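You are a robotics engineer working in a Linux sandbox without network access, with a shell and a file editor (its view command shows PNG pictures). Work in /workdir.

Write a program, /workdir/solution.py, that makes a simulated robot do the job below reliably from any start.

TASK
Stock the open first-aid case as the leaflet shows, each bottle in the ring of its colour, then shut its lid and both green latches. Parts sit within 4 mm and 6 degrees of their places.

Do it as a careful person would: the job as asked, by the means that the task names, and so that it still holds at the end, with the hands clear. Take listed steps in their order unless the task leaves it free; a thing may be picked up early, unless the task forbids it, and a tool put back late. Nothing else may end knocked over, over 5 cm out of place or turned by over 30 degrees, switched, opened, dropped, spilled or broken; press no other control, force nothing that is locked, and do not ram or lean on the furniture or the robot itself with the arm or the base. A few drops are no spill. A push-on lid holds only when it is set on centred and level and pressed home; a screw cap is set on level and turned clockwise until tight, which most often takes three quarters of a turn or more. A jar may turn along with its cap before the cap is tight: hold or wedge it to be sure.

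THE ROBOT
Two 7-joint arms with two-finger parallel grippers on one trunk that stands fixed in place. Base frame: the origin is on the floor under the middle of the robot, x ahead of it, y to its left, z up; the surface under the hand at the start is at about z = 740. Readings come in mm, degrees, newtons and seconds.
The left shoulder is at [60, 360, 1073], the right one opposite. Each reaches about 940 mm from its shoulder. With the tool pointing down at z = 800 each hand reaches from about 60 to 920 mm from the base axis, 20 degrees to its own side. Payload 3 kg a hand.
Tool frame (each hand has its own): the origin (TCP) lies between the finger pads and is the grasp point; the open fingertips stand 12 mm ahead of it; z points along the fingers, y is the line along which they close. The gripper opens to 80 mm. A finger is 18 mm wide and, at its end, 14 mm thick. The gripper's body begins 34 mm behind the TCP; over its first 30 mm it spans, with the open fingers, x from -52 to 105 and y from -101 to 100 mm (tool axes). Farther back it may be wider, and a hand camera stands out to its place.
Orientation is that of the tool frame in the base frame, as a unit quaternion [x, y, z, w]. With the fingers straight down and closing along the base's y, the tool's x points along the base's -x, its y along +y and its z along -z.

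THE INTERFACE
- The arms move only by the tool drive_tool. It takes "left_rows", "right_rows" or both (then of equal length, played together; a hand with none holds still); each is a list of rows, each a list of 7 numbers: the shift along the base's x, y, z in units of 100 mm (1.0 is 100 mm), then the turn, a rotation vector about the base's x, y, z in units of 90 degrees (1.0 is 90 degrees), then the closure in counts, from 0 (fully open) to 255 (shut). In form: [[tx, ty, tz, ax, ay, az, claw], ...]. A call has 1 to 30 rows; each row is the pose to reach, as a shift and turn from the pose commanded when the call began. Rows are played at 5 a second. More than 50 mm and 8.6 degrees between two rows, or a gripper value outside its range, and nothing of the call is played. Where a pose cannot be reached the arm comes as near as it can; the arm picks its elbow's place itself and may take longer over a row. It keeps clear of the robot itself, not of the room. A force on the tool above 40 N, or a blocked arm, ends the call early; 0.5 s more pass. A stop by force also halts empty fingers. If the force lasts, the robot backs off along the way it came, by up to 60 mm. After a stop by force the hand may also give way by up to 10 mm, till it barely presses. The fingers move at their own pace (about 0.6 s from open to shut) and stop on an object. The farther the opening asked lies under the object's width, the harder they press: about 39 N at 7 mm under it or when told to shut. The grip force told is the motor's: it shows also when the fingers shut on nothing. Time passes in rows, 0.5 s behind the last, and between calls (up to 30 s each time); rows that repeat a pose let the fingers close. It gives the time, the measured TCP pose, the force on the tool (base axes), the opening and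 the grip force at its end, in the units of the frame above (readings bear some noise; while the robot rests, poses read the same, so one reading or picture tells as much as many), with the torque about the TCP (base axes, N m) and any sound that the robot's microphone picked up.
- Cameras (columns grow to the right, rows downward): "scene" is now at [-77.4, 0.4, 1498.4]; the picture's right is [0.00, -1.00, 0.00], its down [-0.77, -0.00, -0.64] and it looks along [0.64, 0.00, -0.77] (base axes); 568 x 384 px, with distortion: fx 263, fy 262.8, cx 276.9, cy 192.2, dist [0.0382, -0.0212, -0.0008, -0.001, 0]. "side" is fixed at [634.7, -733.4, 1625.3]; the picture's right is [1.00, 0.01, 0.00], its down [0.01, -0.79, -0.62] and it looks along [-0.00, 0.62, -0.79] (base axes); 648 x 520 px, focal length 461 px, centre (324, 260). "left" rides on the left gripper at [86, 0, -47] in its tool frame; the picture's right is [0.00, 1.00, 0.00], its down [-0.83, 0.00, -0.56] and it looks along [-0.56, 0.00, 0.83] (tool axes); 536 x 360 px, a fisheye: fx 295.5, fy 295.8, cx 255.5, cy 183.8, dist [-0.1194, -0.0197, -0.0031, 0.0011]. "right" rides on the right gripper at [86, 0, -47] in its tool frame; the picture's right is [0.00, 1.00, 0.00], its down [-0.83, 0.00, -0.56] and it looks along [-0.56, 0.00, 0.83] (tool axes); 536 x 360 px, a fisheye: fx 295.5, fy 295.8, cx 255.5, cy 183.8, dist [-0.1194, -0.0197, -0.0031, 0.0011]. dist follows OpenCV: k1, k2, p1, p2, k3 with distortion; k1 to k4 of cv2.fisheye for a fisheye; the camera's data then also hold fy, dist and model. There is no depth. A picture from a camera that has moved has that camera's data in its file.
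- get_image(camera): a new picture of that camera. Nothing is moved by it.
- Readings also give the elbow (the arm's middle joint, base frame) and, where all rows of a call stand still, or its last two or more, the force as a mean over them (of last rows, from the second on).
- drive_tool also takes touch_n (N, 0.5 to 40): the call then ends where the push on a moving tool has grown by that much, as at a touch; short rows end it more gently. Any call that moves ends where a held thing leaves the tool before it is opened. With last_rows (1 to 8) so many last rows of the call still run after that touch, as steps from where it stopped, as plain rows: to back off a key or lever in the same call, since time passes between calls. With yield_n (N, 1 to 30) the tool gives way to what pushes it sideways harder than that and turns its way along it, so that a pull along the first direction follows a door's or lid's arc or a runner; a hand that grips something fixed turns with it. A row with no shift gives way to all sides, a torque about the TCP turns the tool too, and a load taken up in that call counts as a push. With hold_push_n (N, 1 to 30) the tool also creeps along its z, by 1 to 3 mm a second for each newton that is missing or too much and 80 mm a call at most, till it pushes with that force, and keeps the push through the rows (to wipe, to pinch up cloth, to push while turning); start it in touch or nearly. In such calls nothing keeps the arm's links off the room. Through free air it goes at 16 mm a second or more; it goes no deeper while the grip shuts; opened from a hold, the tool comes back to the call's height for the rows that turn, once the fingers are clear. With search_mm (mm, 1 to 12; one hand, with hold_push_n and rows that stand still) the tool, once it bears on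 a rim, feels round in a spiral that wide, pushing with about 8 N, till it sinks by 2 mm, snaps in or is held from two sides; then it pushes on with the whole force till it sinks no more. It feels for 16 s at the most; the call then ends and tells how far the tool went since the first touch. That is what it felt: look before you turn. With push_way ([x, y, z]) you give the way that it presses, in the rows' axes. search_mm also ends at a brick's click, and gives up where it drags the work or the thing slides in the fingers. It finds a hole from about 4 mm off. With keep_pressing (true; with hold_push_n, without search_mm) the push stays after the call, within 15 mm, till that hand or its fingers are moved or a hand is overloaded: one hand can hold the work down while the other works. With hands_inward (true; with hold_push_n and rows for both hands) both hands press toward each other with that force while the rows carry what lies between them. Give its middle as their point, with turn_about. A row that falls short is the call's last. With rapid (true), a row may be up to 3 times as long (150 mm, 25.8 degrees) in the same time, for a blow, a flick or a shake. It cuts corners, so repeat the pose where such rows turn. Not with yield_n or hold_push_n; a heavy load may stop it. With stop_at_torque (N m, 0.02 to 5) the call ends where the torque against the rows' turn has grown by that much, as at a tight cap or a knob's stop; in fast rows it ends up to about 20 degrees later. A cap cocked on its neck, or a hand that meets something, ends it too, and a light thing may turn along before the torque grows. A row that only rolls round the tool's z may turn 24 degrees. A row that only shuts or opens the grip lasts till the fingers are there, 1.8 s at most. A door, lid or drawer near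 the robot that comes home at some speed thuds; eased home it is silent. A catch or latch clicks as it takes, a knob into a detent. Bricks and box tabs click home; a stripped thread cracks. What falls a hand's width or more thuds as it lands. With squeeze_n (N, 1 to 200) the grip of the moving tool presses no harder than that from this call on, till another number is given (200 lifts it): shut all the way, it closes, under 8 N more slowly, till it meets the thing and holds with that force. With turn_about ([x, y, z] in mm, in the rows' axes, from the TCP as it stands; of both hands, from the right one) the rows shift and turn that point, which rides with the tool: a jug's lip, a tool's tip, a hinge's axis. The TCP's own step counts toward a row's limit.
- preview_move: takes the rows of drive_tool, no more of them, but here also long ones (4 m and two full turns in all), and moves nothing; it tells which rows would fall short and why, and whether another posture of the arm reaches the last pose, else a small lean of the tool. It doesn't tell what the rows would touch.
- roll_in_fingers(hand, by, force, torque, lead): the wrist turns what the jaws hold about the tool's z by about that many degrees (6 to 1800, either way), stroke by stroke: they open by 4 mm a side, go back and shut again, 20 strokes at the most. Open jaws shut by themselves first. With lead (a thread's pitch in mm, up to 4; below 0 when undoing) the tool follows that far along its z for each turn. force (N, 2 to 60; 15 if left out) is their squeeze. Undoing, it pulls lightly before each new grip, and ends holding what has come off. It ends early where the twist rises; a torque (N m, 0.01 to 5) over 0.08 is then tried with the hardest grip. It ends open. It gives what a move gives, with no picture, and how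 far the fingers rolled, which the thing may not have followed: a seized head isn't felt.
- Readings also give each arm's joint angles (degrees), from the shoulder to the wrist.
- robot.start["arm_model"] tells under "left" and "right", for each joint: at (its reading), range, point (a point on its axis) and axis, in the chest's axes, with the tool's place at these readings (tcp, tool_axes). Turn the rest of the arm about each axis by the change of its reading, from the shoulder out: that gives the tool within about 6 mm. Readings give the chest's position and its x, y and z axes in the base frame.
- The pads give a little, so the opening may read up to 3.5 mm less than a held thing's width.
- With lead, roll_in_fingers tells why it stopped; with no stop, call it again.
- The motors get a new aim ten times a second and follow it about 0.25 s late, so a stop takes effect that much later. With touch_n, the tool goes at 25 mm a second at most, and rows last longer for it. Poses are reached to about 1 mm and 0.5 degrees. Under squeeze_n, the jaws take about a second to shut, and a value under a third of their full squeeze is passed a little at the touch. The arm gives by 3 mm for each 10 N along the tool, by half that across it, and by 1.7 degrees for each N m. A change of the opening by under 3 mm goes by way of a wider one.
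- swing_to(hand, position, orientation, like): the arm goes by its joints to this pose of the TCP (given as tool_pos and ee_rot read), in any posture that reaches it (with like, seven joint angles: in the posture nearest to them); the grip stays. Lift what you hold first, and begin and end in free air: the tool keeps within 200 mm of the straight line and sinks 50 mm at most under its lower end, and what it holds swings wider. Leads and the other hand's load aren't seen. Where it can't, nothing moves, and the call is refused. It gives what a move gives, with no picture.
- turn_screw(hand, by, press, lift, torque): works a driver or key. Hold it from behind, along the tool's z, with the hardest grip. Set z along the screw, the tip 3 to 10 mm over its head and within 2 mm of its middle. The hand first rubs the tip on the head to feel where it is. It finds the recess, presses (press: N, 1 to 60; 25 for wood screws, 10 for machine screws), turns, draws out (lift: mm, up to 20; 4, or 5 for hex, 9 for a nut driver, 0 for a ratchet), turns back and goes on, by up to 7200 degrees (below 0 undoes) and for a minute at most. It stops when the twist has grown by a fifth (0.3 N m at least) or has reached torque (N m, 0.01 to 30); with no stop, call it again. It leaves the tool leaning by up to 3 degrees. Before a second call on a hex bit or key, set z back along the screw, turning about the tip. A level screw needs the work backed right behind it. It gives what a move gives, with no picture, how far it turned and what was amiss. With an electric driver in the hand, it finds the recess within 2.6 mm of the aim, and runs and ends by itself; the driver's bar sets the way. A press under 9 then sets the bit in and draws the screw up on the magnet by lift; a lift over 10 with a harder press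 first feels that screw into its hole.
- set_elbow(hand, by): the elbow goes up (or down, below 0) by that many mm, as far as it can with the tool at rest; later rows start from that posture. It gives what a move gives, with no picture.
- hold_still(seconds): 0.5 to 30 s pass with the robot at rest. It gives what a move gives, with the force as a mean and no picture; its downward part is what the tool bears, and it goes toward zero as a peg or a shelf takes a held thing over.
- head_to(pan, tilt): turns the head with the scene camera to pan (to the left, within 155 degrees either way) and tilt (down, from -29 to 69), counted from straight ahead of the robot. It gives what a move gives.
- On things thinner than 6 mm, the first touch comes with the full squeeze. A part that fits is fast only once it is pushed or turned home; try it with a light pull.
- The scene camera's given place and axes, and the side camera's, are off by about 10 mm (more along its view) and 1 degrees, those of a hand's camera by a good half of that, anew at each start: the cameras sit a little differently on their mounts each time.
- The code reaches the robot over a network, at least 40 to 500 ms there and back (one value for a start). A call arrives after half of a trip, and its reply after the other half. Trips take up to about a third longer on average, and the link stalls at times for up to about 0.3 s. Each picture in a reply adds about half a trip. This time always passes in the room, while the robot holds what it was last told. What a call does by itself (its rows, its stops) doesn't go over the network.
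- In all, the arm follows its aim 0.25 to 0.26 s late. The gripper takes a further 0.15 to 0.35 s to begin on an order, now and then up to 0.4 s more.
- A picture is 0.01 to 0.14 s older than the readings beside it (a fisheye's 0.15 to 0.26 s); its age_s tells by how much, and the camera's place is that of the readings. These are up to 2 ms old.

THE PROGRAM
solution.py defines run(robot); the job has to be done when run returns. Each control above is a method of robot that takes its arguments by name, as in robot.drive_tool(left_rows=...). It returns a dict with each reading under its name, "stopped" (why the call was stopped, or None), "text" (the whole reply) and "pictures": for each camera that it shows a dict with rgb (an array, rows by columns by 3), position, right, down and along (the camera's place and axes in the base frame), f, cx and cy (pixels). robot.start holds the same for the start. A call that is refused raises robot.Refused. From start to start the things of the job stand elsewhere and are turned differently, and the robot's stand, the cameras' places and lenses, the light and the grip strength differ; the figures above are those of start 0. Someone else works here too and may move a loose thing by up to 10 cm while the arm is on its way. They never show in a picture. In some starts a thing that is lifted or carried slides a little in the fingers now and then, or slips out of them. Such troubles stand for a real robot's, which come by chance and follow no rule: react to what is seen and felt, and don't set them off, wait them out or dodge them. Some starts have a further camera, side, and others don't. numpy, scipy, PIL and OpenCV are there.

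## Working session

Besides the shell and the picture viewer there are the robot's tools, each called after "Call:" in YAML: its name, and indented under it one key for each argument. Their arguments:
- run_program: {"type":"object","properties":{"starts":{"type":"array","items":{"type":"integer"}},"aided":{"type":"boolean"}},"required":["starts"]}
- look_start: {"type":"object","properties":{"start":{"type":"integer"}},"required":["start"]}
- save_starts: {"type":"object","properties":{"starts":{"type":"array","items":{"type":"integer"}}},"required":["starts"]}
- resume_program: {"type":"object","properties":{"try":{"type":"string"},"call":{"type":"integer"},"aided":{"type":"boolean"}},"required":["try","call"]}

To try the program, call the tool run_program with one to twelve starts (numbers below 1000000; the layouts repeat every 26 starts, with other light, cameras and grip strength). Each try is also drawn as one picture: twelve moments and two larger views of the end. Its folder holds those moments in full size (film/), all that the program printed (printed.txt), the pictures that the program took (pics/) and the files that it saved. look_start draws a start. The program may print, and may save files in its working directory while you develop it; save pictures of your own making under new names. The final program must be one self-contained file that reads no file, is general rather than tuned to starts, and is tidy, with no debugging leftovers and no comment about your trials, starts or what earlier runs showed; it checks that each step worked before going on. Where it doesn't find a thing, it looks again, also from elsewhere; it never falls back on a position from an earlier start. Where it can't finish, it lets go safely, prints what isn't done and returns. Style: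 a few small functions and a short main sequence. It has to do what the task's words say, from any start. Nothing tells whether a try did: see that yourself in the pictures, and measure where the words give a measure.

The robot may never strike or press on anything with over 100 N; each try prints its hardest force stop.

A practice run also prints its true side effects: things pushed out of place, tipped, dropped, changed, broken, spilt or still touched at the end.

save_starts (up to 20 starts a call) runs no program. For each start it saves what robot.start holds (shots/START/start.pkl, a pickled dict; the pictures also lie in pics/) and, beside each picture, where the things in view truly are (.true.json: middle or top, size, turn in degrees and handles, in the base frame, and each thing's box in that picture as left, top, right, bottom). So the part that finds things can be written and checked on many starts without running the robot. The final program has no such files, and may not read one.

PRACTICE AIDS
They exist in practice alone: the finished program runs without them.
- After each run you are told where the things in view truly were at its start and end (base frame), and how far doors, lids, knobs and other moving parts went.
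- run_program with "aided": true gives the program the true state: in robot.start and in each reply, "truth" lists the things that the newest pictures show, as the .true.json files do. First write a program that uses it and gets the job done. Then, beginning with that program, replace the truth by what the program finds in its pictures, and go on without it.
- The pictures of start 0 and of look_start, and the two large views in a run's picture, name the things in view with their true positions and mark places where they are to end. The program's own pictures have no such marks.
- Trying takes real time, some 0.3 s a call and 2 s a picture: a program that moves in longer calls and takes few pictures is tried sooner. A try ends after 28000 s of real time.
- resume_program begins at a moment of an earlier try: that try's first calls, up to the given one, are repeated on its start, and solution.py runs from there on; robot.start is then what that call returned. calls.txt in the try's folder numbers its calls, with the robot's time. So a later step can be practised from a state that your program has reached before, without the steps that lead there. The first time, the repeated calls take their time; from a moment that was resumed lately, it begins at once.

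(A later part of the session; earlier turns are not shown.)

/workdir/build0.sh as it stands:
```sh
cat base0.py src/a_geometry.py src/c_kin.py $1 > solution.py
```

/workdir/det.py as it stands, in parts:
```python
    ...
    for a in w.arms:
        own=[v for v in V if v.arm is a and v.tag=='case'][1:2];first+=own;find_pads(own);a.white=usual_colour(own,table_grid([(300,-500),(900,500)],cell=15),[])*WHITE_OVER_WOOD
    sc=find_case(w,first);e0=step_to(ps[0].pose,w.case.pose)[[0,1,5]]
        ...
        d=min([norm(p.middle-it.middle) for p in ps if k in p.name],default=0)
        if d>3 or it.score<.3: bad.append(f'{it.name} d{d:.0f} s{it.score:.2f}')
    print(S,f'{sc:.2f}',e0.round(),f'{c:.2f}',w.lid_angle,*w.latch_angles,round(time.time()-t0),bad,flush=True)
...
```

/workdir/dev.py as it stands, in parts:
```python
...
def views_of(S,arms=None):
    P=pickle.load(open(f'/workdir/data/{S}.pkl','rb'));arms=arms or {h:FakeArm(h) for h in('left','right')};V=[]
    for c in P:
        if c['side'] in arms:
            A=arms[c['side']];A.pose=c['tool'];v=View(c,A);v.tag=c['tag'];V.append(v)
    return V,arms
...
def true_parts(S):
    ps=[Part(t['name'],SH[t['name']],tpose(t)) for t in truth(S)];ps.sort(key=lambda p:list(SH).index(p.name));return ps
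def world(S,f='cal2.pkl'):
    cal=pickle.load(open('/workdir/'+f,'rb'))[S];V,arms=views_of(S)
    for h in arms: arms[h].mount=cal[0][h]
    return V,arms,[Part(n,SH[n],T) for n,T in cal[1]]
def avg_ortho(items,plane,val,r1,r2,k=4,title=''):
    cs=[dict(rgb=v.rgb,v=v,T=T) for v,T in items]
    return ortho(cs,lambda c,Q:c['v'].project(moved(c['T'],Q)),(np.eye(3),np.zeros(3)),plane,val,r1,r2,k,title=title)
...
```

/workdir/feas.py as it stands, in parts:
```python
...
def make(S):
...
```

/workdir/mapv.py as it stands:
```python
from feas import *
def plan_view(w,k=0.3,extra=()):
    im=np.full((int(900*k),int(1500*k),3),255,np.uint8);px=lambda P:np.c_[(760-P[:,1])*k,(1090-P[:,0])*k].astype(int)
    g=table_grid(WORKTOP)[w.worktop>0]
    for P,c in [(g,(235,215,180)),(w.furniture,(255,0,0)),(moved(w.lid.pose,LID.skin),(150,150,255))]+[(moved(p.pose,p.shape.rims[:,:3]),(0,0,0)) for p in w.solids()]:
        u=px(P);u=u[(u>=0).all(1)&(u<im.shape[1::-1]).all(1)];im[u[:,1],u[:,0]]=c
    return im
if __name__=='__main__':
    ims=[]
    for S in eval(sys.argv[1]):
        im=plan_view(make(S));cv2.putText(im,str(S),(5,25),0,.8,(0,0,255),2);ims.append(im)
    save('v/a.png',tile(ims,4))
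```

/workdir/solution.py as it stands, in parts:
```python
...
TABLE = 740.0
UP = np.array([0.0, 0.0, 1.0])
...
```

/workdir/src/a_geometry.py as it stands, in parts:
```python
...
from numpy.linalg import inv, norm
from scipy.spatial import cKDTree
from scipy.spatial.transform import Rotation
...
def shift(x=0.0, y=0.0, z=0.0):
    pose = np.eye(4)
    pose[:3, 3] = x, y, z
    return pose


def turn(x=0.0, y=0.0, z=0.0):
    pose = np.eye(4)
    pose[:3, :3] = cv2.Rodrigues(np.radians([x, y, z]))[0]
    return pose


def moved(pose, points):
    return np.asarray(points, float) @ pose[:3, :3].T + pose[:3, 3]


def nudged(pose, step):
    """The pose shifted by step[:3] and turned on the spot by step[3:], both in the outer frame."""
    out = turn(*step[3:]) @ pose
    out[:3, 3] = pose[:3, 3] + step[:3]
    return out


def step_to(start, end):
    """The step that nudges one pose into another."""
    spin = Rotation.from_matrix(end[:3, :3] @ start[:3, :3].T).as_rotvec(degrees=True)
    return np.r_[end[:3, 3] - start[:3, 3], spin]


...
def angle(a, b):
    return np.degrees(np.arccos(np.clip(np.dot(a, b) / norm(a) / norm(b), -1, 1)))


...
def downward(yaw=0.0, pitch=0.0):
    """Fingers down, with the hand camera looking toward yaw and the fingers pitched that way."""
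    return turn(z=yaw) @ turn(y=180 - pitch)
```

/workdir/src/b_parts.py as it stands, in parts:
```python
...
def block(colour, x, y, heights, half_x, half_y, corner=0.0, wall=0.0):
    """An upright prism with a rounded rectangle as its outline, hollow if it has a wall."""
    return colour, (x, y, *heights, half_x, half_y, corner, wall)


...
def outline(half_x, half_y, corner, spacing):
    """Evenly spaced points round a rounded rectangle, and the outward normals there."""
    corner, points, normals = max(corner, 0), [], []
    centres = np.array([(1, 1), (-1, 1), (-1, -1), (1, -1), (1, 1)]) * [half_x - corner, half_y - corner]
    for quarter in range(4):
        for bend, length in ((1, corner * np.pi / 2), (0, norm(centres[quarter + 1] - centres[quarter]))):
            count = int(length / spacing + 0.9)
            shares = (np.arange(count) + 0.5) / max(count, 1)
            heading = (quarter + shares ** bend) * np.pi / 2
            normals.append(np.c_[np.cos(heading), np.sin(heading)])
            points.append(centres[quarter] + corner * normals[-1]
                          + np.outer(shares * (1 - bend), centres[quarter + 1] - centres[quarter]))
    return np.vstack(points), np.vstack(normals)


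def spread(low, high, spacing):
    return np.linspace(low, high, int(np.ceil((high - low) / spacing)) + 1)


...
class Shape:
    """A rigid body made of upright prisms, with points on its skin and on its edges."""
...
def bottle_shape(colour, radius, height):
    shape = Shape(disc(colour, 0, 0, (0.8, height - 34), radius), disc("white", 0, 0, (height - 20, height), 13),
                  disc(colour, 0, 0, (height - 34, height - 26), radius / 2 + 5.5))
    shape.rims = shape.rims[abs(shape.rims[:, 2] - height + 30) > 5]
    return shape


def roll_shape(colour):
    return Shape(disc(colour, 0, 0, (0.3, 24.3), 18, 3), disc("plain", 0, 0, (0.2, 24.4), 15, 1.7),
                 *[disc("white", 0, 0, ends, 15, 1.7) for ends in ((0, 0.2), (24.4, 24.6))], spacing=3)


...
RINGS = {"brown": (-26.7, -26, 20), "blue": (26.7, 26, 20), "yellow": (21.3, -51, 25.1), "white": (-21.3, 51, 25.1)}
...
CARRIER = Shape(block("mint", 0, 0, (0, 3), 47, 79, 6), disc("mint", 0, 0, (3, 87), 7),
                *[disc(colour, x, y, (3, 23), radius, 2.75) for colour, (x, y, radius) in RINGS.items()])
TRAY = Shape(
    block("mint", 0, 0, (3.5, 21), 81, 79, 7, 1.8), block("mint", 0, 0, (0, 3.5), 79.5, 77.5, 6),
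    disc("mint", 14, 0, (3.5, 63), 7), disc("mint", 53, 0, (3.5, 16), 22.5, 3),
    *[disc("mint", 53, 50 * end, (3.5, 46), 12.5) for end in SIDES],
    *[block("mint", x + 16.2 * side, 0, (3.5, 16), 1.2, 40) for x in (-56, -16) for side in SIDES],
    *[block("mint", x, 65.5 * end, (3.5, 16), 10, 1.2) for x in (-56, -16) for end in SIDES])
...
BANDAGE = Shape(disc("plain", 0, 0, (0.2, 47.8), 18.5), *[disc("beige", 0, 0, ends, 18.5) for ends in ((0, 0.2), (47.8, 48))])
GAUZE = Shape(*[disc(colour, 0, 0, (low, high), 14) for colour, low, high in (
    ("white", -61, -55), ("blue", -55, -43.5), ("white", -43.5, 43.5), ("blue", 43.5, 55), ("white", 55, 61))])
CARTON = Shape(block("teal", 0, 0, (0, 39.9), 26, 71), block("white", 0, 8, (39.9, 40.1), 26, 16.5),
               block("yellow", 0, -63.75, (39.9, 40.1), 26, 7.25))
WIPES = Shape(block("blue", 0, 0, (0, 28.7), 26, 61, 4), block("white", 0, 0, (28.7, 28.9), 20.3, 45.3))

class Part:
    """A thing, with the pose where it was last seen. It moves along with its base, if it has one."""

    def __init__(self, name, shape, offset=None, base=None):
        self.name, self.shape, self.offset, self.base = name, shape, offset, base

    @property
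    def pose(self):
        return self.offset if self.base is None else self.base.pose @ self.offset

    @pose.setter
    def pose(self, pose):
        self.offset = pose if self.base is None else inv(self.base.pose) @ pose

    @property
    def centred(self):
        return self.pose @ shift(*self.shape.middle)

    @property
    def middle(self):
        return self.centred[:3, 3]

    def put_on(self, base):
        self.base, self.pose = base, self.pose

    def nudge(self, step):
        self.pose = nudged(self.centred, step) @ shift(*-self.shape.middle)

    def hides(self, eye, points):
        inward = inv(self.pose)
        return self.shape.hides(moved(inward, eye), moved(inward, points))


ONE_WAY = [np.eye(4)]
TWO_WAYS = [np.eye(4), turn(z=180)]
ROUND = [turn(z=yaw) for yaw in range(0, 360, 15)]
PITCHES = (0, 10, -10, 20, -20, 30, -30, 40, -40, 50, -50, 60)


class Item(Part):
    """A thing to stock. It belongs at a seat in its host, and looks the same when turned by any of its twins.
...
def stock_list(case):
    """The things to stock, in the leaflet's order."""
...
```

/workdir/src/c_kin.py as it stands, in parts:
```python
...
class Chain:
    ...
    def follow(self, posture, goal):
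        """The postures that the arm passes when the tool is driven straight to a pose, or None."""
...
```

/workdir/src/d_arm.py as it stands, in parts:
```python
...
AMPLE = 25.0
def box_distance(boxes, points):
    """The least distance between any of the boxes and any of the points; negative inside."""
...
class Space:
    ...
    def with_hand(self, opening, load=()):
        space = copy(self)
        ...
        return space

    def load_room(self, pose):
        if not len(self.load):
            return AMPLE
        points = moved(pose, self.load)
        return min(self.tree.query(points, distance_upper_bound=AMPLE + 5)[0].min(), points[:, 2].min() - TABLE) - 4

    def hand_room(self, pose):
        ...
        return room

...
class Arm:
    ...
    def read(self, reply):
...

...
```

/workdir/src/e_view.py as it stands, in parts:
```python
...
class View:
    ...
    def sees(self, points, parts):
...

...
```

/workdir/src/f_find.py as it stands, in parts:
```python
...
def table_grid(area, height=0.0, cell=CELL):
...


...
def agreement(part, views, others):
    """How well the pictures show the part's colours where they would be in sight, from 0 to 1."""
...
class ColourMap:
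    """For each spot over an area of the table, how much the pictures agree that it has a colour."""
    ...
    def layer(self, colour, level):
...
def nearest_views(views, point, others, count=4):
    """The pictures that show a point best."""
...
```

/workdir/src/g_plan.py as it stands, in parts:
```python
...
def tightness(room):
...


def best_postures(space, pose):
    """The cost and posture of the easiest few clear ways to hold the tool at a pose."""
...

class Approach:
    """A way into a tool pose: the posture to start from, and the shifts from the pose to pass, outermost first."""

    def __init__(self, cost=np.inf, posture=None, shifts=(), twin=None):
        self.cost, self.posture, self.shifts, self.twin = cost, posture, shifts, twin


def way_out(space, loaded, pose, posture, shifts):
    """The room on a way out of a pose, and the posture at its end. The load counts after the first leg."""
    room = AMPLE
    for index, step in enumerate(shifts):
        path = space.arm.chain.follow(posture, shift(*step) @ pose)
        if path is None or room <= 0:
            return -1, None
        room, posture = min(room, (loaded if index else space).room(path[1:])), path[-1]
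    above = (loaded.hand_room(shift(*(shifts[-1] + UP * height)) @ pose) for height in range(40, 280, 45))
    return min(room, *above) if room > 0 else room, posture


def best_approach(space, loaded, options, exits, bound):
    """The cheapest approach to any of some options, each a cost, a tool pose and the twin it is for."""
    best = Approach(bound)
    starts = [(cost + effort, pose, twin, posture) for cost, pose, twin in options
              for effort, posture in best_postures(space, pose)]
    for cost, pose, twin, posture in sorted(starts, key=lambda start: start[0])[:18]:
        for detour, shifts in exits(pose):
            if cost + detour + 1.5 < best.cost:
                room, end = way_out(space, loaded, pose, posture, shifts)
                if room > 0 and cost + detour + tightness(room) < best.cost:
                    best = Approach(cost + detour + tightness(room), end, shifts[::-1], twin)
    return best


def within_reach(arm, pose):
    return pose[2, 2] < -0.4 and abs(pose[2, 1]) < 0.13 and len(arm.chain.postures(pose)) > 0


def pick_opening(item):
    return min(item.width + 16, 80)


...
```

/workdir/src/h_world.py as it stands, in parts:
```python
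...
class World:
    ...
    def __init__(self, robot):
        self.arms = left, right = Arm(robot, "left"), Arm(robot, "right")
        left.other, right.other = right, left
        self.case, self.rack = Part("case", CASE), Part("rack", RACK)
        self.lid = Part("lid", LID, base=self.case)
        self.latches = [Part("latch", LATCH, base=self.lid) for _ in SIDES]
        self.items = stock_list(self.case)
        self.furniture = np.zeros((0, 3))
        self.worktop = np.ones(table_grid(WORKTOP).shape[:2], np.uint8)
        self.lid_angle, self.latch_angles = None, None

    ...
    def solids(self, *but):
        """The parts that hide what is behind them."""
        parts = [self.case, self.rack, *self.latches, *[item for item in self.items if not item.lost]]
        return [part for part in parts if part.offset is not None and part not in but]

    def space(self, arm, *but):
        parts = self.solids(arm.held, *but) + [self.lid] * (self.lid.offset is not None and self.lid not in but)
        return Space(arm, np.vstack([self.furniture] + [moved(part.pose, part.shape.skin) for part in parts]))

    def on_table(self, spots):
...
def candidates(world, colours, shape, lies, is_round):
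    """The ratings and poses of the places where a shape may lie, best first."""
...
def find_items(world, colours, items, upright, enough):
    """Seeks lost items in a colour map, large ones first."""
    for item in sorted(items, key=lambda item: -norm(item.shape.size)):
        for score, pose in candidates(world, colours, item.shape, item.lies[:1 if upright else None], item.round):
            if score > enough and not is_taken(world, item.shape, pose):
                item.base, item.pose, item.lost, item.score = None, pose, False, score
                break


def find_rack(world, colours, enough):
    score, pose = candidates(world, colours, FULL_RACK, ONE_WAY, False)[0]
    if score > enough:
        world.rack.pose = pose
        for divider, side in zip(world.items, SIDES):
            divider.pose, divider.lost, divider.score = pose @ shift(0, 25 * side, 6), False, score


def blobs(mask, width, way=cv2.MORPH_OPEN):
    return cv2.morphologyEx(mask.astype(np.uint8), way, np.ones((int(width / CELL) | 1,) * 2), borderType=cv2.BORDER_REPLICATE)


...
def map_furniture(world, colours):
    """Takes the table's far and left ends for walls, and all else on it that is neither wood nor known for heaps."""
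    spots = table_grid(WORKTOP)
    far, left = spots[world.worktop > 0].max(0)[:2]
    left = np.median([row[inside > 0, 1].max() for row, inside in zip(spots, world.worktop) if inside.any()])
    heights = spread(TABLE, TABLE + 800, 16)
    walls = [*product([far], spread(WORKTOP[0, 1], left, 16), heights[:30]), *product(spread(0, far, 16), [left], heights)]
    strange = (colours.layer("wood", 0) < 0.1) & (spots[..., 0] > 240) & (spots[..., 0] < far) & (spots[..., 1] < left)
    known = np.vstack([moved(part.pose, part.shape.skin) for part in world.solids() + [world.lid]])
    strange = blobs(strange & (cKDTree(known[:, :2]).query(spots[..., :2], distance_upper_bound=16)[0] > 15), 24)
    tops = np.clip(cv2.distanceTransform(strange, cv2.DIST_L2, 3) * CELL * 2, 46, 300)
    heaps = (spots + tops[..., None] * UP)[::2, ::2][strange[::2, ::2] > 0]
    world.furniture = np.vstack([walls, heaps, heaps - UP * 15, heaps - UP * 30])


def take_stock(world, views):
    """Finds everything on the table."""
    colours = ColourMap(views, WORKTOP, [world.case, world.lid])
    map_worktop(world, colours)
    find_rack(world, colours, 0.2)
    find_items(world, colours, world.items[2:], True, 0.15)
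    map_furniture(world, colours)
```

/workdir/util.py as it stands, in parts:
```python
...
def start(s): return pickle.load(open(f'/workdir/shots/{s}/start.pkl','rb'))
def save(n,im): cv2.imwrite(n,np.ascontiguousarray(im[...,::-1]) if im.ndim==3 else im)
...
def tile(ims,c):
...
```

```bash
cd /workdir && python - <<'EOF'
from feas import *
ims=[]
for S in (24,0,7,18):
    w=make(S);F=w.furniture;V,arms=views_of(S,{a.side:a for a in w.arms})
    m=(abs(F[:,1]-330)<8)&(F[:,0]>700)&(F[:,0]<960);P=F[m];print(S,[(x,int(P[P[:,0]==x][:,2].max()-740)) for x in np.unique(P[:,0])])
    VV=[v for v in V if v.arm.side=='left' and v.sees(np.array([[880,330,780.]]),[])[0]]
    VV.sort(key=lambda v:norm(v.eye-[880,330,780]))
    for v in VV[:3]:
        ims.append(avg_ortho([(v,shift(z=740))],'z',0,(700,1050),(100,600),k=1,title=f'{S} {v.eye.round()}')) 
save('v/a.png',tile(ims,4)[:1000])
EOF
```

```text
24 [(np.float64(856.0), 46), (np.float64(864.0), 46), (np.float64(872.0), 46), (np.float64(880.0), 53), (np.float64(888.0), 68), (np.float64(896.0), 84), (np.float64(904.0), 99), (np.float64(912.0), 114), (np.float64(920.0), 129), (np.float64(928.0), 145), (np.float64(936.0), 160), (np.float64(944.0), 175), (np.float64(952.0), 191)]
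0 [(np.float64(824.0), 46), (np.float64(832.0), 46), (np.float64(840.0), 46), (np.float64(848.0), 52), (np.float64(856.0), 46), (np.float64(864.0), 46), (np.float64(872.0), 46), (np.float64(880.0), 46), (np.float64(888.0), 46), (np.float64(896.0), 52), (np.float64(904.0), 67), (np.float64(912.0), 83), (np.float64(920.0), 98), (np.float64(928.0), 113), (np.float64(936.0), 128), (np.float64(944.0), 144), (np.float64(952.0), 159)]
7 [(np.float64(888.0), 46), (np.float64(896.0), 46), (np.float64(904.0), 46), (np.float64(912.0), 49), (np.float64(920.0), 49), (np.float64(928.0), 55), (np.float64(936.0), 55), (np.float64(944.0), 64), (np.float64(952.0), 64)]
18 [(np.float64(912.0), 46), (np.float64(920.0), 46), (np.float64(928.0), 46), (np.float64(936.0), 60), (np.float64(944.0), 75), (np.float64(952.0), 90)]
```

View /workdir/v/a.png

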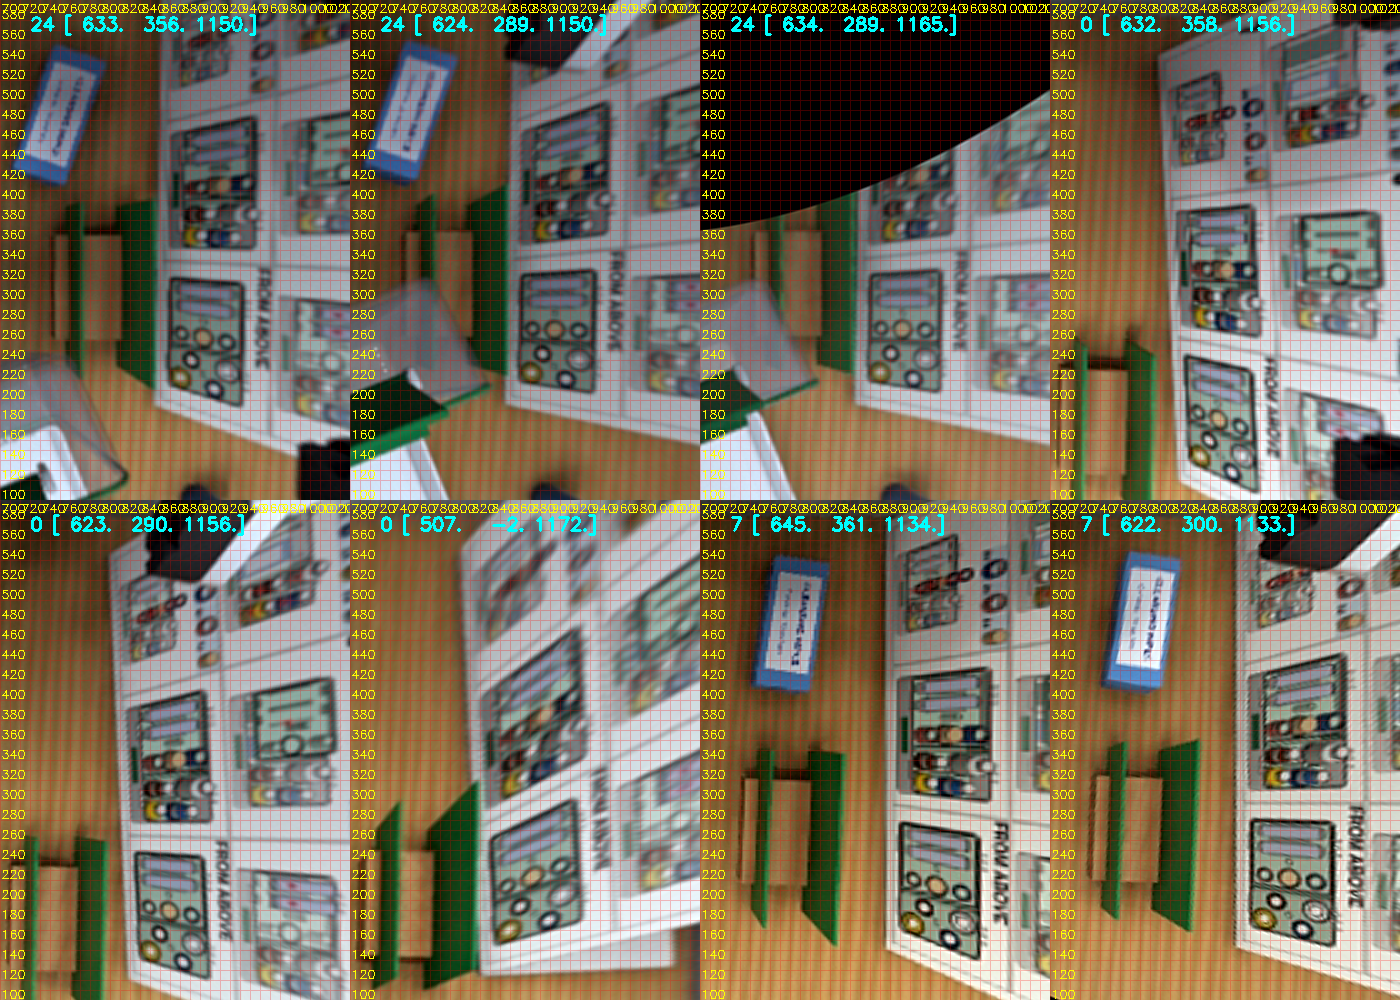

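```bash
cd /workdir
python - <<'EOF'
p='src/b_parts.py';s=open(p).read()
s=s.replace("            count = int(length / spacing + 0.9)\n","            count = max(int(length / spacing + 0.9), 2 * (length > 2))\n")
a=s.index('class Part:');s=s[:a]+'''class Part:
    """A thing, with the pose where it was last seen. It moves along with its base, if it has one."""

    def __init__(self, name, shape, offset=None, base=None):
        self.name, self.shape, self.offset, self.base = name, shape, offset, base
        self.lost, self.round = offset is None, False

    @property
    def pose(self):
        return self.offset if self.base is None else self.base.pose @ self.offset

    @pose.setter
    def pose(self, pose):
        self.offset = pose if self.base is None else inv(self.base.pose) @ pose

    @property
    def centred(self):
        return self.pose @ shift(*self.shape.middle)

    @property
    def middle(self):
        return self.centred[:3, 3]

    @property
    def skin(self):
        return moved(self.pose, self.shape.skin)

    def put_on(self, base):
        self.base, self.pose = base, self.pose

    def nudge(self, step):
        self.pose = nudged(self.centred, step) @ shift(*-self.shape.middle)

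    def hides(self, eye, points):
        inward = inv(self.pose)
        return self.shape.hides(moved(inward, eye), moved(inward, points))


ONE_WAY = [np.eye(4)]
TWO_WAYS = [np.eye(4), turn(z=180)]
ROUND = [turn(z=yaw) for yaw in range(0, 360, 15)]
PITCHES = (0, 10, -10, 20, -20, 30, -30, 40, -40, 50, -50, 60)


def pitched(holds):
    """The grips that some holds give when the hand is pitched, cheapest first. Each is a cost and a tool pose."""
    return sorted([(cost + (pitch / 15) ** 2, hold @ turn(y=-pitch)) for cost, hold in holds for pitch in PITCHES],
                  key=lambda grip: grip[0])


class Item(Part):
    """A thing to stock. It belongs at a seat in its host, and looks the same when turned by any of its twins.
    Where the fingers have no room at the seat, it may be let go up to drop mm higher and leeway mm along
    the host's x. It may be picked up tipped by play degrees."""

    def __init__(self, name, shape, host, seat, twins, width, holds, lies=ONE_WAY, drop=0, leeway=0.0, play=0.0):
        super().__init__(name, shape)
        self.host, self.seat, self.twins, self.width, self.lies = host, seat, twins, width, lies
        self.drop, self.round, self.grips = drop, len(twins) >= len(ROUND), pitched(holds)
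        self.berths = [shift(aside) @ seat @ twin for aside in {0.0, leeway} for twin in twins]
        self.takes = [(abs(tip), twin @ turn(x=tip)) for tip in {0.0, play, -play} for twin in twins]

    def miss(self):
        """How far the item is from its seat, in mm and in degrees."""
        seat = self.host.pose @ self.seat
        if self.round:
            tilt = min(angle((seat @ twin)[:3, 2], self.pose[:3, 2]) for twin in self.twins)
        else:
            tilt = min(norm(step_to(seat @ twin, self.pose)[3:]) for twin in self.twins)
        return np.array([norm(moved(seat, self.shape.middle) - self.middle), tilt])

    @property
    def seated(self):
        return not self.lost and self.base is self.host and (self.miss() < (3.3, 4.5)).all()


def either_end(height):
    return ROUND + [shift(z=height) @ turn(x=180) @ twin for twin in ROUND]


def on_side(radius, height):
    return shift(z=radius) @ turn(x=90) @ shift(z=-height / 2)


def leaflet_steps(case):
    """The things to stock, step by step as the leaflet shows them."""
    def divider(name, x, height):
        holds = [(abs(along) / 12, shift(along, 0, height - 2) @ downward()) for along in (0, 25, -25, 50, -50, 68, -68)]
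        return Item(name, Shape(block("green", 0, 0, (0, height), 79, 1.5)), case, shift(x, 0, 3) @ turn(z=90),
                    TWO_WAYS, 3, holds, [on_side(1.5, height)], drop=22, play=3.5)

    def pack(name, shape, x, leeway):
        holds = [(abs(along) / 8, shift(0, along, shape.size[2] + 1) @ downward(90)) for along in (0, 20, -20)]
        return Item(name, shape, case, shift(x, 0, 3), TWO_WAYS, 52, holds, drop=36, leeway=leeway)

    def holder(name, shape, seat, x, height):
        return Item(name, shape, case, seat, ONE_WAY, 14, [(0, shift(x, 0, height) @ twin @ downward()) for twin in ROUND])

    def bottle(name, colour, radius, height):
        return Item(name + " bottle", bottle_shape(colour, radius, height), carrier, shift(*RINGS[colour][:2], 3), ROUND,
                    26, [(0, shift(z=height - 8) @ downward())], ONE_WAY + [on_side(radius, height)])

    def gauze(x):
        holds = [(abs(along) / 8, turn(x=-90) @ shift(0, along, 5) @ downward(90)) for along in (0, 20, -20, 40, -40)]
        return Item("gauze bandage", GAUZE, tray, shift(x, 0, 3.5) @ on_side(14, 0), either_end(0), 28, holds,
                    [on_side(14, 0)], drop=24, leeway=3.0)

    def roll(name, shape, y, z, grip_height, drop):
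        width, _, height = shape.size
        return Item(name + " roll", shape, tray, shift(53, y, z), either_end(height), width,
                    [(0, shift(z=grip_height) @ downward())], ONE_WAY + [on_side(width / 2, height)], drop=drop)

    carrier = holder("bottle carrier", CARRIER, shift(87.5, 0, 3), 0, 74)
    tray = holder("tray", TRAY, shift(-53.5, 0, 45), 14, 52)
    tapes = ("blue", roll_shape("blue"), 50), ("pink", roll_shape("pink"), -50)
    return [[divider("low divider", -52, 42), divider("tall divider", 34, 68)],
            [pack("syrup carton", CARTON, -95, 1.6), pack("wipes pack", WIPES, -9, -1.0), carrier],
            [bottle("iodine", "brown", 16.5, 88), bottle("saline", "blue", 16.5, 96),
             bottle("lotion", "yellow", 21.5, 98), bottle("spirit", "white", 21.5, 116)],
            [tray], [gauze(-56), gauze(-16)], [roll(*tape, 3.5, 20, 26) for tape in tapes],
            [roll(*tape, 28.1, 20, 6) for tape in tapes] + [roll("beige", BANDAGE, 0, 3.5, 41, 4)]]


'''
open(p,'w').write(s)

p='src/g_plan.py';s=open(p).read()
a=s.index('class Approach:');s=s[:a]+'''class Approach:
    """A way into a tool pose: the shifts from the pose to pass and the postures on the way, outermost first."""

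    def __init__(self, cost, shifts=(), postures=(), twin=None):
        self.cost, self.shifts, self.postures, self.twin = cost, shifts, postures, twin

    def __bool__(self):
        return len(self.shifts) > 0


def way_out(space, loaded, pose, posture, shifts):
    """The room and the postures on a way out of a pose. The load counts after the first leg."""
    room, postures = AMPLE, [posture]
    for index, step in enumerate(shifts):
        path = space.arm.chain.follow(postures[-1], shift(*step) @ pose)
        if path is None or room <= 0:
            return -1, None
        room = min(room, (loaded if index else space).room(path[1:]))
        postures += list(path[1:])
    above = (loaded.hand_room(shift(*(shifts[-1] + UP * height)) @ pose) for height in range(40, 280, 45))
    return min(room, *above) if room > 0 else room, np.array(postures)


def best_approach(space, loaded, options, exits, bound):
    """The cheapest approach to any of some options, each a cost, a tool pose and the twin it is for."""
    best = Approach(bound)
    starts = [(cost + effort, pose, twin, posture) for cost, pose, twin in options
              for effort, posture in best_postures(space, pose)]
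    for cost, pose, twin, posture in sorted(starts, key=lambda start: start[0])[:18]:
        for detour, shifts in exits(pose):
            if cost + detour + 1.5 < best.cost:
                room, postures = way_out(space, loaded, pose, posture, shifts)
                if room > 0 and cost + detour + tightness(room) < best.cost:
                    best = Approach(cost + detour + tightness(room), shifts[::-1], postures[::-1], twin)
    return best


def within_reach(arm, pose):
    return pose[2, 2] < -0.4 and abs(pose[2, 1]) < 0.135 and len(arm.chain.postures(pose)) > 0


RELEASE, HOPELESS = 3.4, 70.0


def pick_opening(width):
    return min(width + 16, 80)


def pick_exits(pose):
    aside = [turn(z=yaw)[:3, 0] * far + UP * 50 for far in (70, 130) for yaw in range(0, 360, 45)]
    return [(0, [UP * 28, UP * 75]), (1, [UP * 28, UP * 28 - pose[:3, 2] * 70]), *[(3, [UP * 28, step]) for step in aside]]


def plan_pick(space, item, grip, bound):
    empty = space.with_hand(pick_opening(item.width))
    loaded = space.with_hand(item.width, moved(inv(grip), item.shape.skin[::3]))
    takes = [(cost, item.pose @ twin @ grip, twin) for cost, twin in item.takes]
    rooms = [(empty.hand_room(take[1]), *take) for take in takes if within_reach(space.arm, take[1])]
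    options = [(cost + tightness(room), pose, twin) for room, cost, pose, twin in rooms if room > 0.5]
    return best_approach(empty, loaded, options, pick_exits, bound)


def release_height(space, item, pose):
    """How far above a tool pose the fingers first have room to let go, and that room; None if too high."""
    empty = space.with_hand(item.width + RELEASE)
    if empty.hand_room(shift(z=item.drop) @ pose) > 0.4:
        for height in range(0, item.drop + 1, 2):
            room = empty.hand_room(shift(z=height) @ pose)
            if room > 0.4:
                return height, room
    return None


def plan_place(space, item, grip, frame, berths, bound=HOPELESS):
    """The approach for letting an item go over any of some berths in a frame."""
    def exits(pose):
        return [(0, [UP * max(TABLE + 125 - moved(pose, loaded.load)[:, 2].min(), 60)])]

    loaded = space.with_hand(item.width, moved(inv(grip), item.shape.skin[::3]))
    options = []
    for berth in berths:
        pose = frame @ berth @ grip
        release = within_reach(space.arm, pose) and release_height(space, item, pose)
        if release:
            options.append((release[0] / 4 + tightness(release[1]) / 3, shift(z=release[0]) @ pose, berth))
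    return best_approach(space.with_hand(item.width + RELEASE), loaded, options, exits, bound)


def plan_fetch(space, item, direct, bound=HOPELESS):
    """The best grip on an item and the approach to it, or None. A direct grip also suits the item's seat."""
    best = None
    for cost, grip in item.grips:
        if cost + 7 > bound:
            break
        skin = moved(inv(grip), item.shape.skin)
        if space.with_hand(pick_opening(item.width)).clears(skin):
            pick = plan_pick(space, item, grip, bound - cost - 3)
            if pick and direct:
                place = plan_place(space, item, grip, item.host.pose, item.berths, bound - cost - pick.cost)
                cost, pick = cost + place.cost, place and pick
            if pick:
                pick.cost += cost
                best, bound = (grip, pick), pick.cost - 1
    return best


'''
open(p,'w').write(s)

p='src/d_arm.py';s=open(p).read()
s=s.replace('''    def load_room(self''','''    def clears(self, points):
        """Whether the hand keeps off some points in its own frame."""
        return min(box_distance(self.body, points), box_distance(self.fingers, points)) > 2

    def load_room(self''')
open(p,'w').write(s)

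p='src/h_world.py';s=open(p).read()
s=s.replace("        self.items = stock_list(self.case)\n","        self.steps = leaflet_steps(self.case)\n        self.items = sum(self.steps, [])\n")
s=s.replace('''        parts = [self.case, self.rack, *self.latches, *[item for item in self.items if not item.lost]]
        return [part for part in parts if part.offset is not None and part not in but]
''','''        parts = [self.case, self.rack, *self.latches, *[item for item in self.items if not item.lost]]
        return [part for part in parts if part.offset is not None and part not in but]

    def kit(self):
        """The case and all that moves along with it."""
        return [self.case, self.lid, *self.latches, *[item for item in self.items if isinstance(item.base, Part)]]
''')
s=s.replace("[moved(part.pose, part.shape.skin) for part in parts]","[part.skin for part in parts]")
s=s.replace("[moved(part.pose, part.shape.skin) for part in world.solids() + [world.lid]]","[part.skin for part in world.solids() + [world.lid]]")
s=s.replace("item.base, item.pose, item.lost, item.score = None, pose, False, score","item.base, item.pose, item.lost = None, pose, False")
s=s.replace("divider.pose, divider.lost, divider.score = pose @ shift(0, 25 * side, 6), False, score","divider.pose, divider.lost = pose @ shift(0, 25 * side, 6), False")
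a=s.index('def blobs(');b=s.index('def take_stock')
s=s[:a]+'''def blobs(mask, width):
    """A mask without what is narrower than a width."""
    return cv2.morphologyEx(mask.astype(np.uint8), cv2.MORPH_OPEN, np.ones((int(width / CELL) | 1,) * 2))


def map_worktop(world, colours):
    wood = blobs(colours.layer("wood", 0) > 0.25, 40)
    world.worktop = cv2.fillConvexPoly(wood, cv2.convexHull(cv2.findNonZero(wood)), 1)


def map_furniture(world, colours):
    """Takes the table's far and left ends for walls, and all else on it that is neither wood nor known for heaps."""
    spots = table_grid(WORKTOP)
    far = spots[world.worktop > 0, 0].max()
    left = np.median([row[inside > 0, 1].max() for row, inside in zip(spots, world.worktop) if inside.any()])
    heights = spread(TABLE, TABLE + 800, 16)
    walls = [*product([far], spread(WORKTOP[0, 1], left, 16), heights[:30]), *product(spread(0, far, 16), [left], heights)]
    known = cKDTree(np.vstack([part.skin for part in world.solids() + [world.lid]])[:, :2])
    unknown = known.query(spots[..., :2], distance_upper_bound=16)[0] > 15
    strange = blobs((colours.layer("wood", 0) < 0.1) & unknown & (spots[..., 0] > 260) & (spots[..., 1] < left - 12), 24)
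    strange = 1 - blobs(1 - strange, 50)
    strange[spots[..., 1] >= left - 12] = strange[:, spots[0, :, 1] < left - 12][:, -1].repeat((spots[0, :, 1] >= left - 12).sum())
    tops = np.clip((cv2.distanceTransform(strange, cv2.DIST_L2, 5) - 0.5) * CELL * 1.75, 46, 300)
    heaps = (spots + tops[..., None] * UP)[::2, ::2][strange[::2, ::2] > 0]
    world.furniture = np.vstack([walls, heaps, heaps - UP * 15, heaps - UP * 30])


'''+s[b:]
open(p,'w').write(s)
EOF
python - <<'EOF'
from dev import *
# side edge of the leaflet: is it a vertical plane over the table?
for S in (24,):
    s=start(S);print(s['pictures'].keys())
print(open('runs/014_start7/calls.txt').read()[:1500])
EOF
```

```text
dict_keys(['scene', 'right', 'left', 'side'])
1 1.0 s drive_tool
2 1.8 s drive_tool
3 2.7 s drive_tool
4 3.5 s drive_tool
5 4.3 s drive_tool
6 5.2 s drive_tool
7 6.0 s drive_tool
8 6.8 s drive_tool
9 7.7 s drive_tool
10 8.5 s drive_tool
11 9.3 s drive_tool
12 10.2 s drive_tool
13 11.0 s drive_tool
14 11.8 s drive_tool
15 12.6 s drive_tool
16 14.5 s drive_tool
17 16.3 s drive_tool
18 18.1 s drive_tool
19 19.9 s drive_tool
20 21.8 s drive_tool
21 23.6 s drive_tool
22 25.4 s drive_tool
23 27.3 s drive_tool
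24 28.1 s drive_tool
25 28.9 s drive_tool
26 29.8 s drive_tool
27 30.6 s drive_tool
28 31.4 s drive_tool
29 32.3 s drive_tool
30 33.1 s drive_tool
31 33.9 s drive_tool
32 34.7 s drive_tool
33 35.6 s drive_tool
34 36.4 s drive_tool
35 37.2 s drive_tool
36 38.1 s drive_tool
37 38.9 s drive_tool
38 39.7 s drive_tool
39 40.5 s drive_tool
40 42.0 s drive_tool
41 43.4 s drive_tool
42 44.8 s drive_tool
43 46.3 s drive_tool
44 47.7 s drive_tool
45 49.1 s drive_tool
46 50.6 s drive_tool
47 52.0 s drive_tool
48 53.4 s drive_tool
49 54.9 s drive_tool
50 56.3 s drive_tool
51 57.7 s drive_tool
52 59.2 s drive_tool
53 60.6 s drive_tool
54 62.0 s drive_tool
55 63.5 s drive_tool
56 64.6 s hold_still
57 67.5 s swing_to
```

```bash
cd /workdir && python - <<'EOF'
p='src/h_world.py';s=open(p).read()
a=s.index('    strange = blobs((colours');b=s.index('    world.furniture = np.vstack([walls')
s=s[:a]+'''    strange = 1 - blobs(1 - blobs((colours.layer("wood", 0) < 0.1) & unknown & (spots[..., 0] > 320), 24), 50)
    tops = np.clip((distance_transform_edt(strange, (CELL, CELL * 5)) - CELL) * 1.75, 46, 280)
    heaps = (spots + tops[..., None] * UP)[::2, ::2][strange[::2, ::2] > 0]
    heaps = heaps[(heaps[:, :2] < (far, left)).all(1)]
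'''+s[b:]
open(p,'w').write(s)
p='src/a_geometry.py';s=open(p).read()
s=s.replace("from scipy.spatial import cKDTree","from scipy.ndimage import distance_transform_edt\nfrom scipy.spatial import cKDTree")
open(p,'w').write(s)
s=open('det.py').read()
s=s.replace("own=[v for v in V if v.arm is a and v.tag=='case'][1:2]","own=[v for v in V if v.arm is a and v.tag=='case'][1:4]")
s=s.replace("if d>3 or it.score<.3: bad.append(f'{it.name} d{d:.0f} s{it.score:.2f}')","if d>3: bad.append(f'{it.name} d{d:.0f}')")
open('det.py','w').write(s)
EOF
(timeout 570 python det.py 'range(13)' a > fa.txt 2>&1 & timeout 570 python det.py 'range(13,26)' b > fb.txt 2>&1; wait); cat fa.txt fb.txt
```

```text
0 0.75 [ 1. -1. -0.] 0.72 105.0 67.5 69.0 32 []
1 0.55 [ 3.  1. -0.] 0.61 105.0 69.0 69.0 32 []
2 0.82 [-3. -0.  0.] 0.71 106.0 63.0 61.5 32 ['low divider d99']
3 0.44 [-1.  1.  0.] 0.66 106.0 60.0 60.0 30 []
4 0.71 [-1. -1. -0.] 0.66 105.0 70.5 69.0 23 []
5 0.69 [ 3. -0.  0.] 0.71 105.0 70.5 69.0 24 []
6 0.68 [-4. -1.  1.] 0.66 106.0 63.0 61.5 29 []
7 0.85 [0. 0. 1.] 0.77 106.0 61.5 63.0 29 []
8 0.96 [ 0.  2. -0.] 0.75 106.0 64.5 63.0 29 []
9 0.53 [ 1.  4. -1.] 0.64 106.0 58.5 63.0 31 []
10 0.75 [ 0. -1. -0.] 0.63 105.0 70.5 69.0 33 []
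11 0.57 [1. 1. 1.] 0.68 106.0 60.0 64.5 26 []
12 0.88 [-2. -0. -1.] 0.74 106.0 61.5 63.0 23 []
13 0.70 [-1.  1.  0.] 0.70 106.0 61.5 63.0 32 []
14 0.65 [ 2. -0.  0.] 0.52 106.0 63.0 63.0 33 []
15 0.68 [-2.  2. -1.] 0.68 105.0 69.0 69.0 31 []
16 0.55 [ 1. -0.  1.] 0.74 106.0 61.5 60.0 30 []
17 0.53 [-1. -2.  0.] 0.61 106.0 61.5 61.5 23 []
18 0.67 [-0.  2.  0.] 0.60 105.0 69.0 69.0 23 []
19 0.67 [-1.  4. -0.] 0.69 105.0 69.0 67.5 29 []
20 0.80 [-1. -0.  0.] 0.68 106.0 63.0 63.0 31 []
21 0.62 [-0. -1. -1.] 0.75 106.0 63.0 60.0 31 []
22 0.77 [ 2. -3. -0.] 0.73 105.0 69.0 70.5 33 []
23 0.89 [ 1.  1. -0.] 0.64 105.0 69.0 69.0 28 []
24 0.72 [-0.  1. -0.] 0.57 105.0 69.0 69.0 26 ['pink roll d4']
25 0.87 [ 0. -1.  0.] 0.64 105.0 67.5 69.0 23 []
```

```bash
cd /workdir && cat > rk.py <<'EOF'
from feas import *
for S in eval(sys.argv[1]):
    w=make(S);V,arms=views_of(S,{a.side:a for a in w.arms});ps=true_parts(S)
    cm=ColourMap(V,np.array([(550,0),(950,500)]),[w.case,w.lid]);o=[]
    for sc,pose in candidates(w,cm,FULL_RACK,ONE_WAY,False)[:4]:
        ds=[Part('d',it.shape,pose@shift(0,25*sd,6)) for it,sd in zip(w.items,SIDES)];rk=Part('r',RACK,pose)
        vs=nearest_views(V,rk.middle,[w.case,w.lid])
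        o.append(f"{sc:.2f} e{norm(ds[0].middle-ps[1].middle):.0f},{norm(ds[1].middle-ps[2].middle):.0f} a"+','.join(f'{agreement(d,vs,[rk,w.case,*[e for e in ds if e is not d]]):.2f}' for d in ds))
    print(S,' | '.join(o),flush=True)
EOF
(python rk.py 'range(13)' > fa.txt 2>&1 & python rk.py 'range(13,26)' > fb.txt 2>&1; wait); cat fa.txt fb.txt; python mapv.py '[0,2,4,7,11,15,16,17,18,21,24,25]'
```

```text
0 0.63 e0,0 a0.97,0.95 | 0.35 e30,31 a0.81,0.77 | 0.31 e33,33 a0.74,0.70 | 0.31 e50,50 a0.95,0.36
1 0.58 e1,1 a0.94,0.94 | 0.32 e28,28 a0.74,0.74 | 0.31 e50,50 a0.93,0.41 | 0.21 e62,62 a0.59,0.57
2 0.29 e99,1 a0.03,0.96 | 0.18 e42,39 a0.27,0.58 | 0.16 e110,36 a0.06,0.65 | 0.14 e19,19 a0.13,0.51
3 0.54 e1,0 a0.93,0.93 | 0.35 e23,24 a0.79,0.80 | 0.29 e30,29 a0.74,0.74 | 0.27 e50,50 a0.89,0.32
4 0.57 e0,0 a0.98,0.97 | 0.35 e32,32 a0.81,0.79 | 0.25 e47,47 a0.68,0.66 | 0.24 e42,58 a0.63,0.71
5 0.61 e0,1 a0.96,0.96 | 0.37 e30,30 a0.78,0.78 | 0.33 e29,28 a0.78,0.79 | 0.24 e60,40 a0.99,0.14
6 0.69 e0,0 a0.98,0.98 | 0.42 e30,30 a0.82,0.77 | 0.37 e27,27 a0.74,0.76 | 0.34 e43,57 a0.69,0.80
7 0.67 e1,1 a0.97,0.98 | 0.35 e50,50 a0.98,0.53 | 0.29 e100,1 a0.02,0.98 | 0.14 e59,59 a0.01,0.60
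8 0.62 e1,1 a0.97,0.94 | 0.38 e25,25 a0.81,0.79 | 0.30 e50,50 a0.93,0.32 | 0.27 e46,46 a0.67,0.65
9 0.49 e2,2 a0.93,0.92 | 0.29 e31,32 a0.74,0.72 | 0.27 e49,51 a0.95,0.42 | 0.23 e99,1 a0.03,0.93
10 0.54 e2,1 a0.87,0.94 | 0.28 e29,29 a0.65,0.73 | 0.27 e49,51 a0.92,0.36 | 0.22 e99,1 a0.02,0.94
11 0.58 e0,1 a0.99,0.99 | 0.31 e50,50 a0.99,0.42 | 0.30 e28,28 a0.77,0.77 | 0.28 e55,55 a0.72,0.71
12 0.63 e1,1 a0.94,0.95 | 0.35 e33,33 a0.73,0.74 | 0.32 e32,32 a0.72,0.72 | 0.30 e49,50 a0.93,0.31
13 0.61 e1,1 a0.98,0.96 | 0.33 e28,29 a0.78,0.77 | 0.30 e49,51 a0.94,0.33 | 0.30 e53,52 a0.74,0.73
14 0.49 e0,0 a0.98,0.97 | 0.25 e29,29 a0.83,0.79 | 0.21 e49,49 a0.69,0.68 | 0.19 e58,42 a0.97,0.08
15 0.65 e1,1 a0.98,0.99 | 0.43 e22,21 a0.85,0.84 | 0.40 e49,51 a0.94,0.64 | 0.38 e36,36 a0.80,0.78
16 0.42 e1,1 a0.78,0.75 | 0.27 e33,33 a0.68,0.66 | 0.16 e100,1 a0.03,0.75 | 0.12 e53,44 a0.42,0.44
17 0.48 e1,0 a0.99,0.96 | 0.34 e14,15 a0.90,0.85 | 0.28 e34,33 a0.83,0.75 | 0.20 e60,40 a0.95,0.05
18 0.45 e1,1 a0.70,0.85 | 0.28 e28,29 a0.48,0.51 | 0.20 e99,0 a0.02,0.85 | 0.18 e41,58 a0.58,0.47
19 0.64 e1,1 a0.86,0.96 | 0.39 e29,29 a0.78,0.78 | 0.34 e29,29 a0.67,0.76 | 0.25 e62,38 a1.00,0.10
20 0.57 e1,1 a0.96,0.96 | 0.34 e28,28 a0.80,0.86 | 0.29 e49,51 a0.95,0.34 | 0.19 e99,1 a0.01,0.97
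21 0.64 e1,1 a0.98,0.99 | 0.46 e18,18 a0.89,0.88 | 0.33 e33,34 a0.75,0.76 | 0.33 e49,51 a0.98,0.39
22 0.62 e1,1 a0.98,0.98 | 0.36 e27,27 a0.81,0.80 | 0.35 e34,34 a0.81,0.80 | 0.29 e49,50 a0.97,0.35
23 0.42 e1,0 a0.76,0.82 | 0.22 e100,0 a0.04,0.80 | 0.12 e85,16 a0.37,0.49 | 0.09 e32,61 a0.46,0.35
24 0.44 e1,1 a0.71,0.94 | 0.25 e28,28 a0.56,0.74 | 0.25 e52,52 a0.63,0.68 | 0.23 e100,1 a0.03,0.93
25 0.60 e1,1 a0.98,0.98 | 0.35 e29,29 a0.83,0.79 | 0.30 e38,37 a0.74,0.71 | 0.22 e99,1 a0.03,0.98
```

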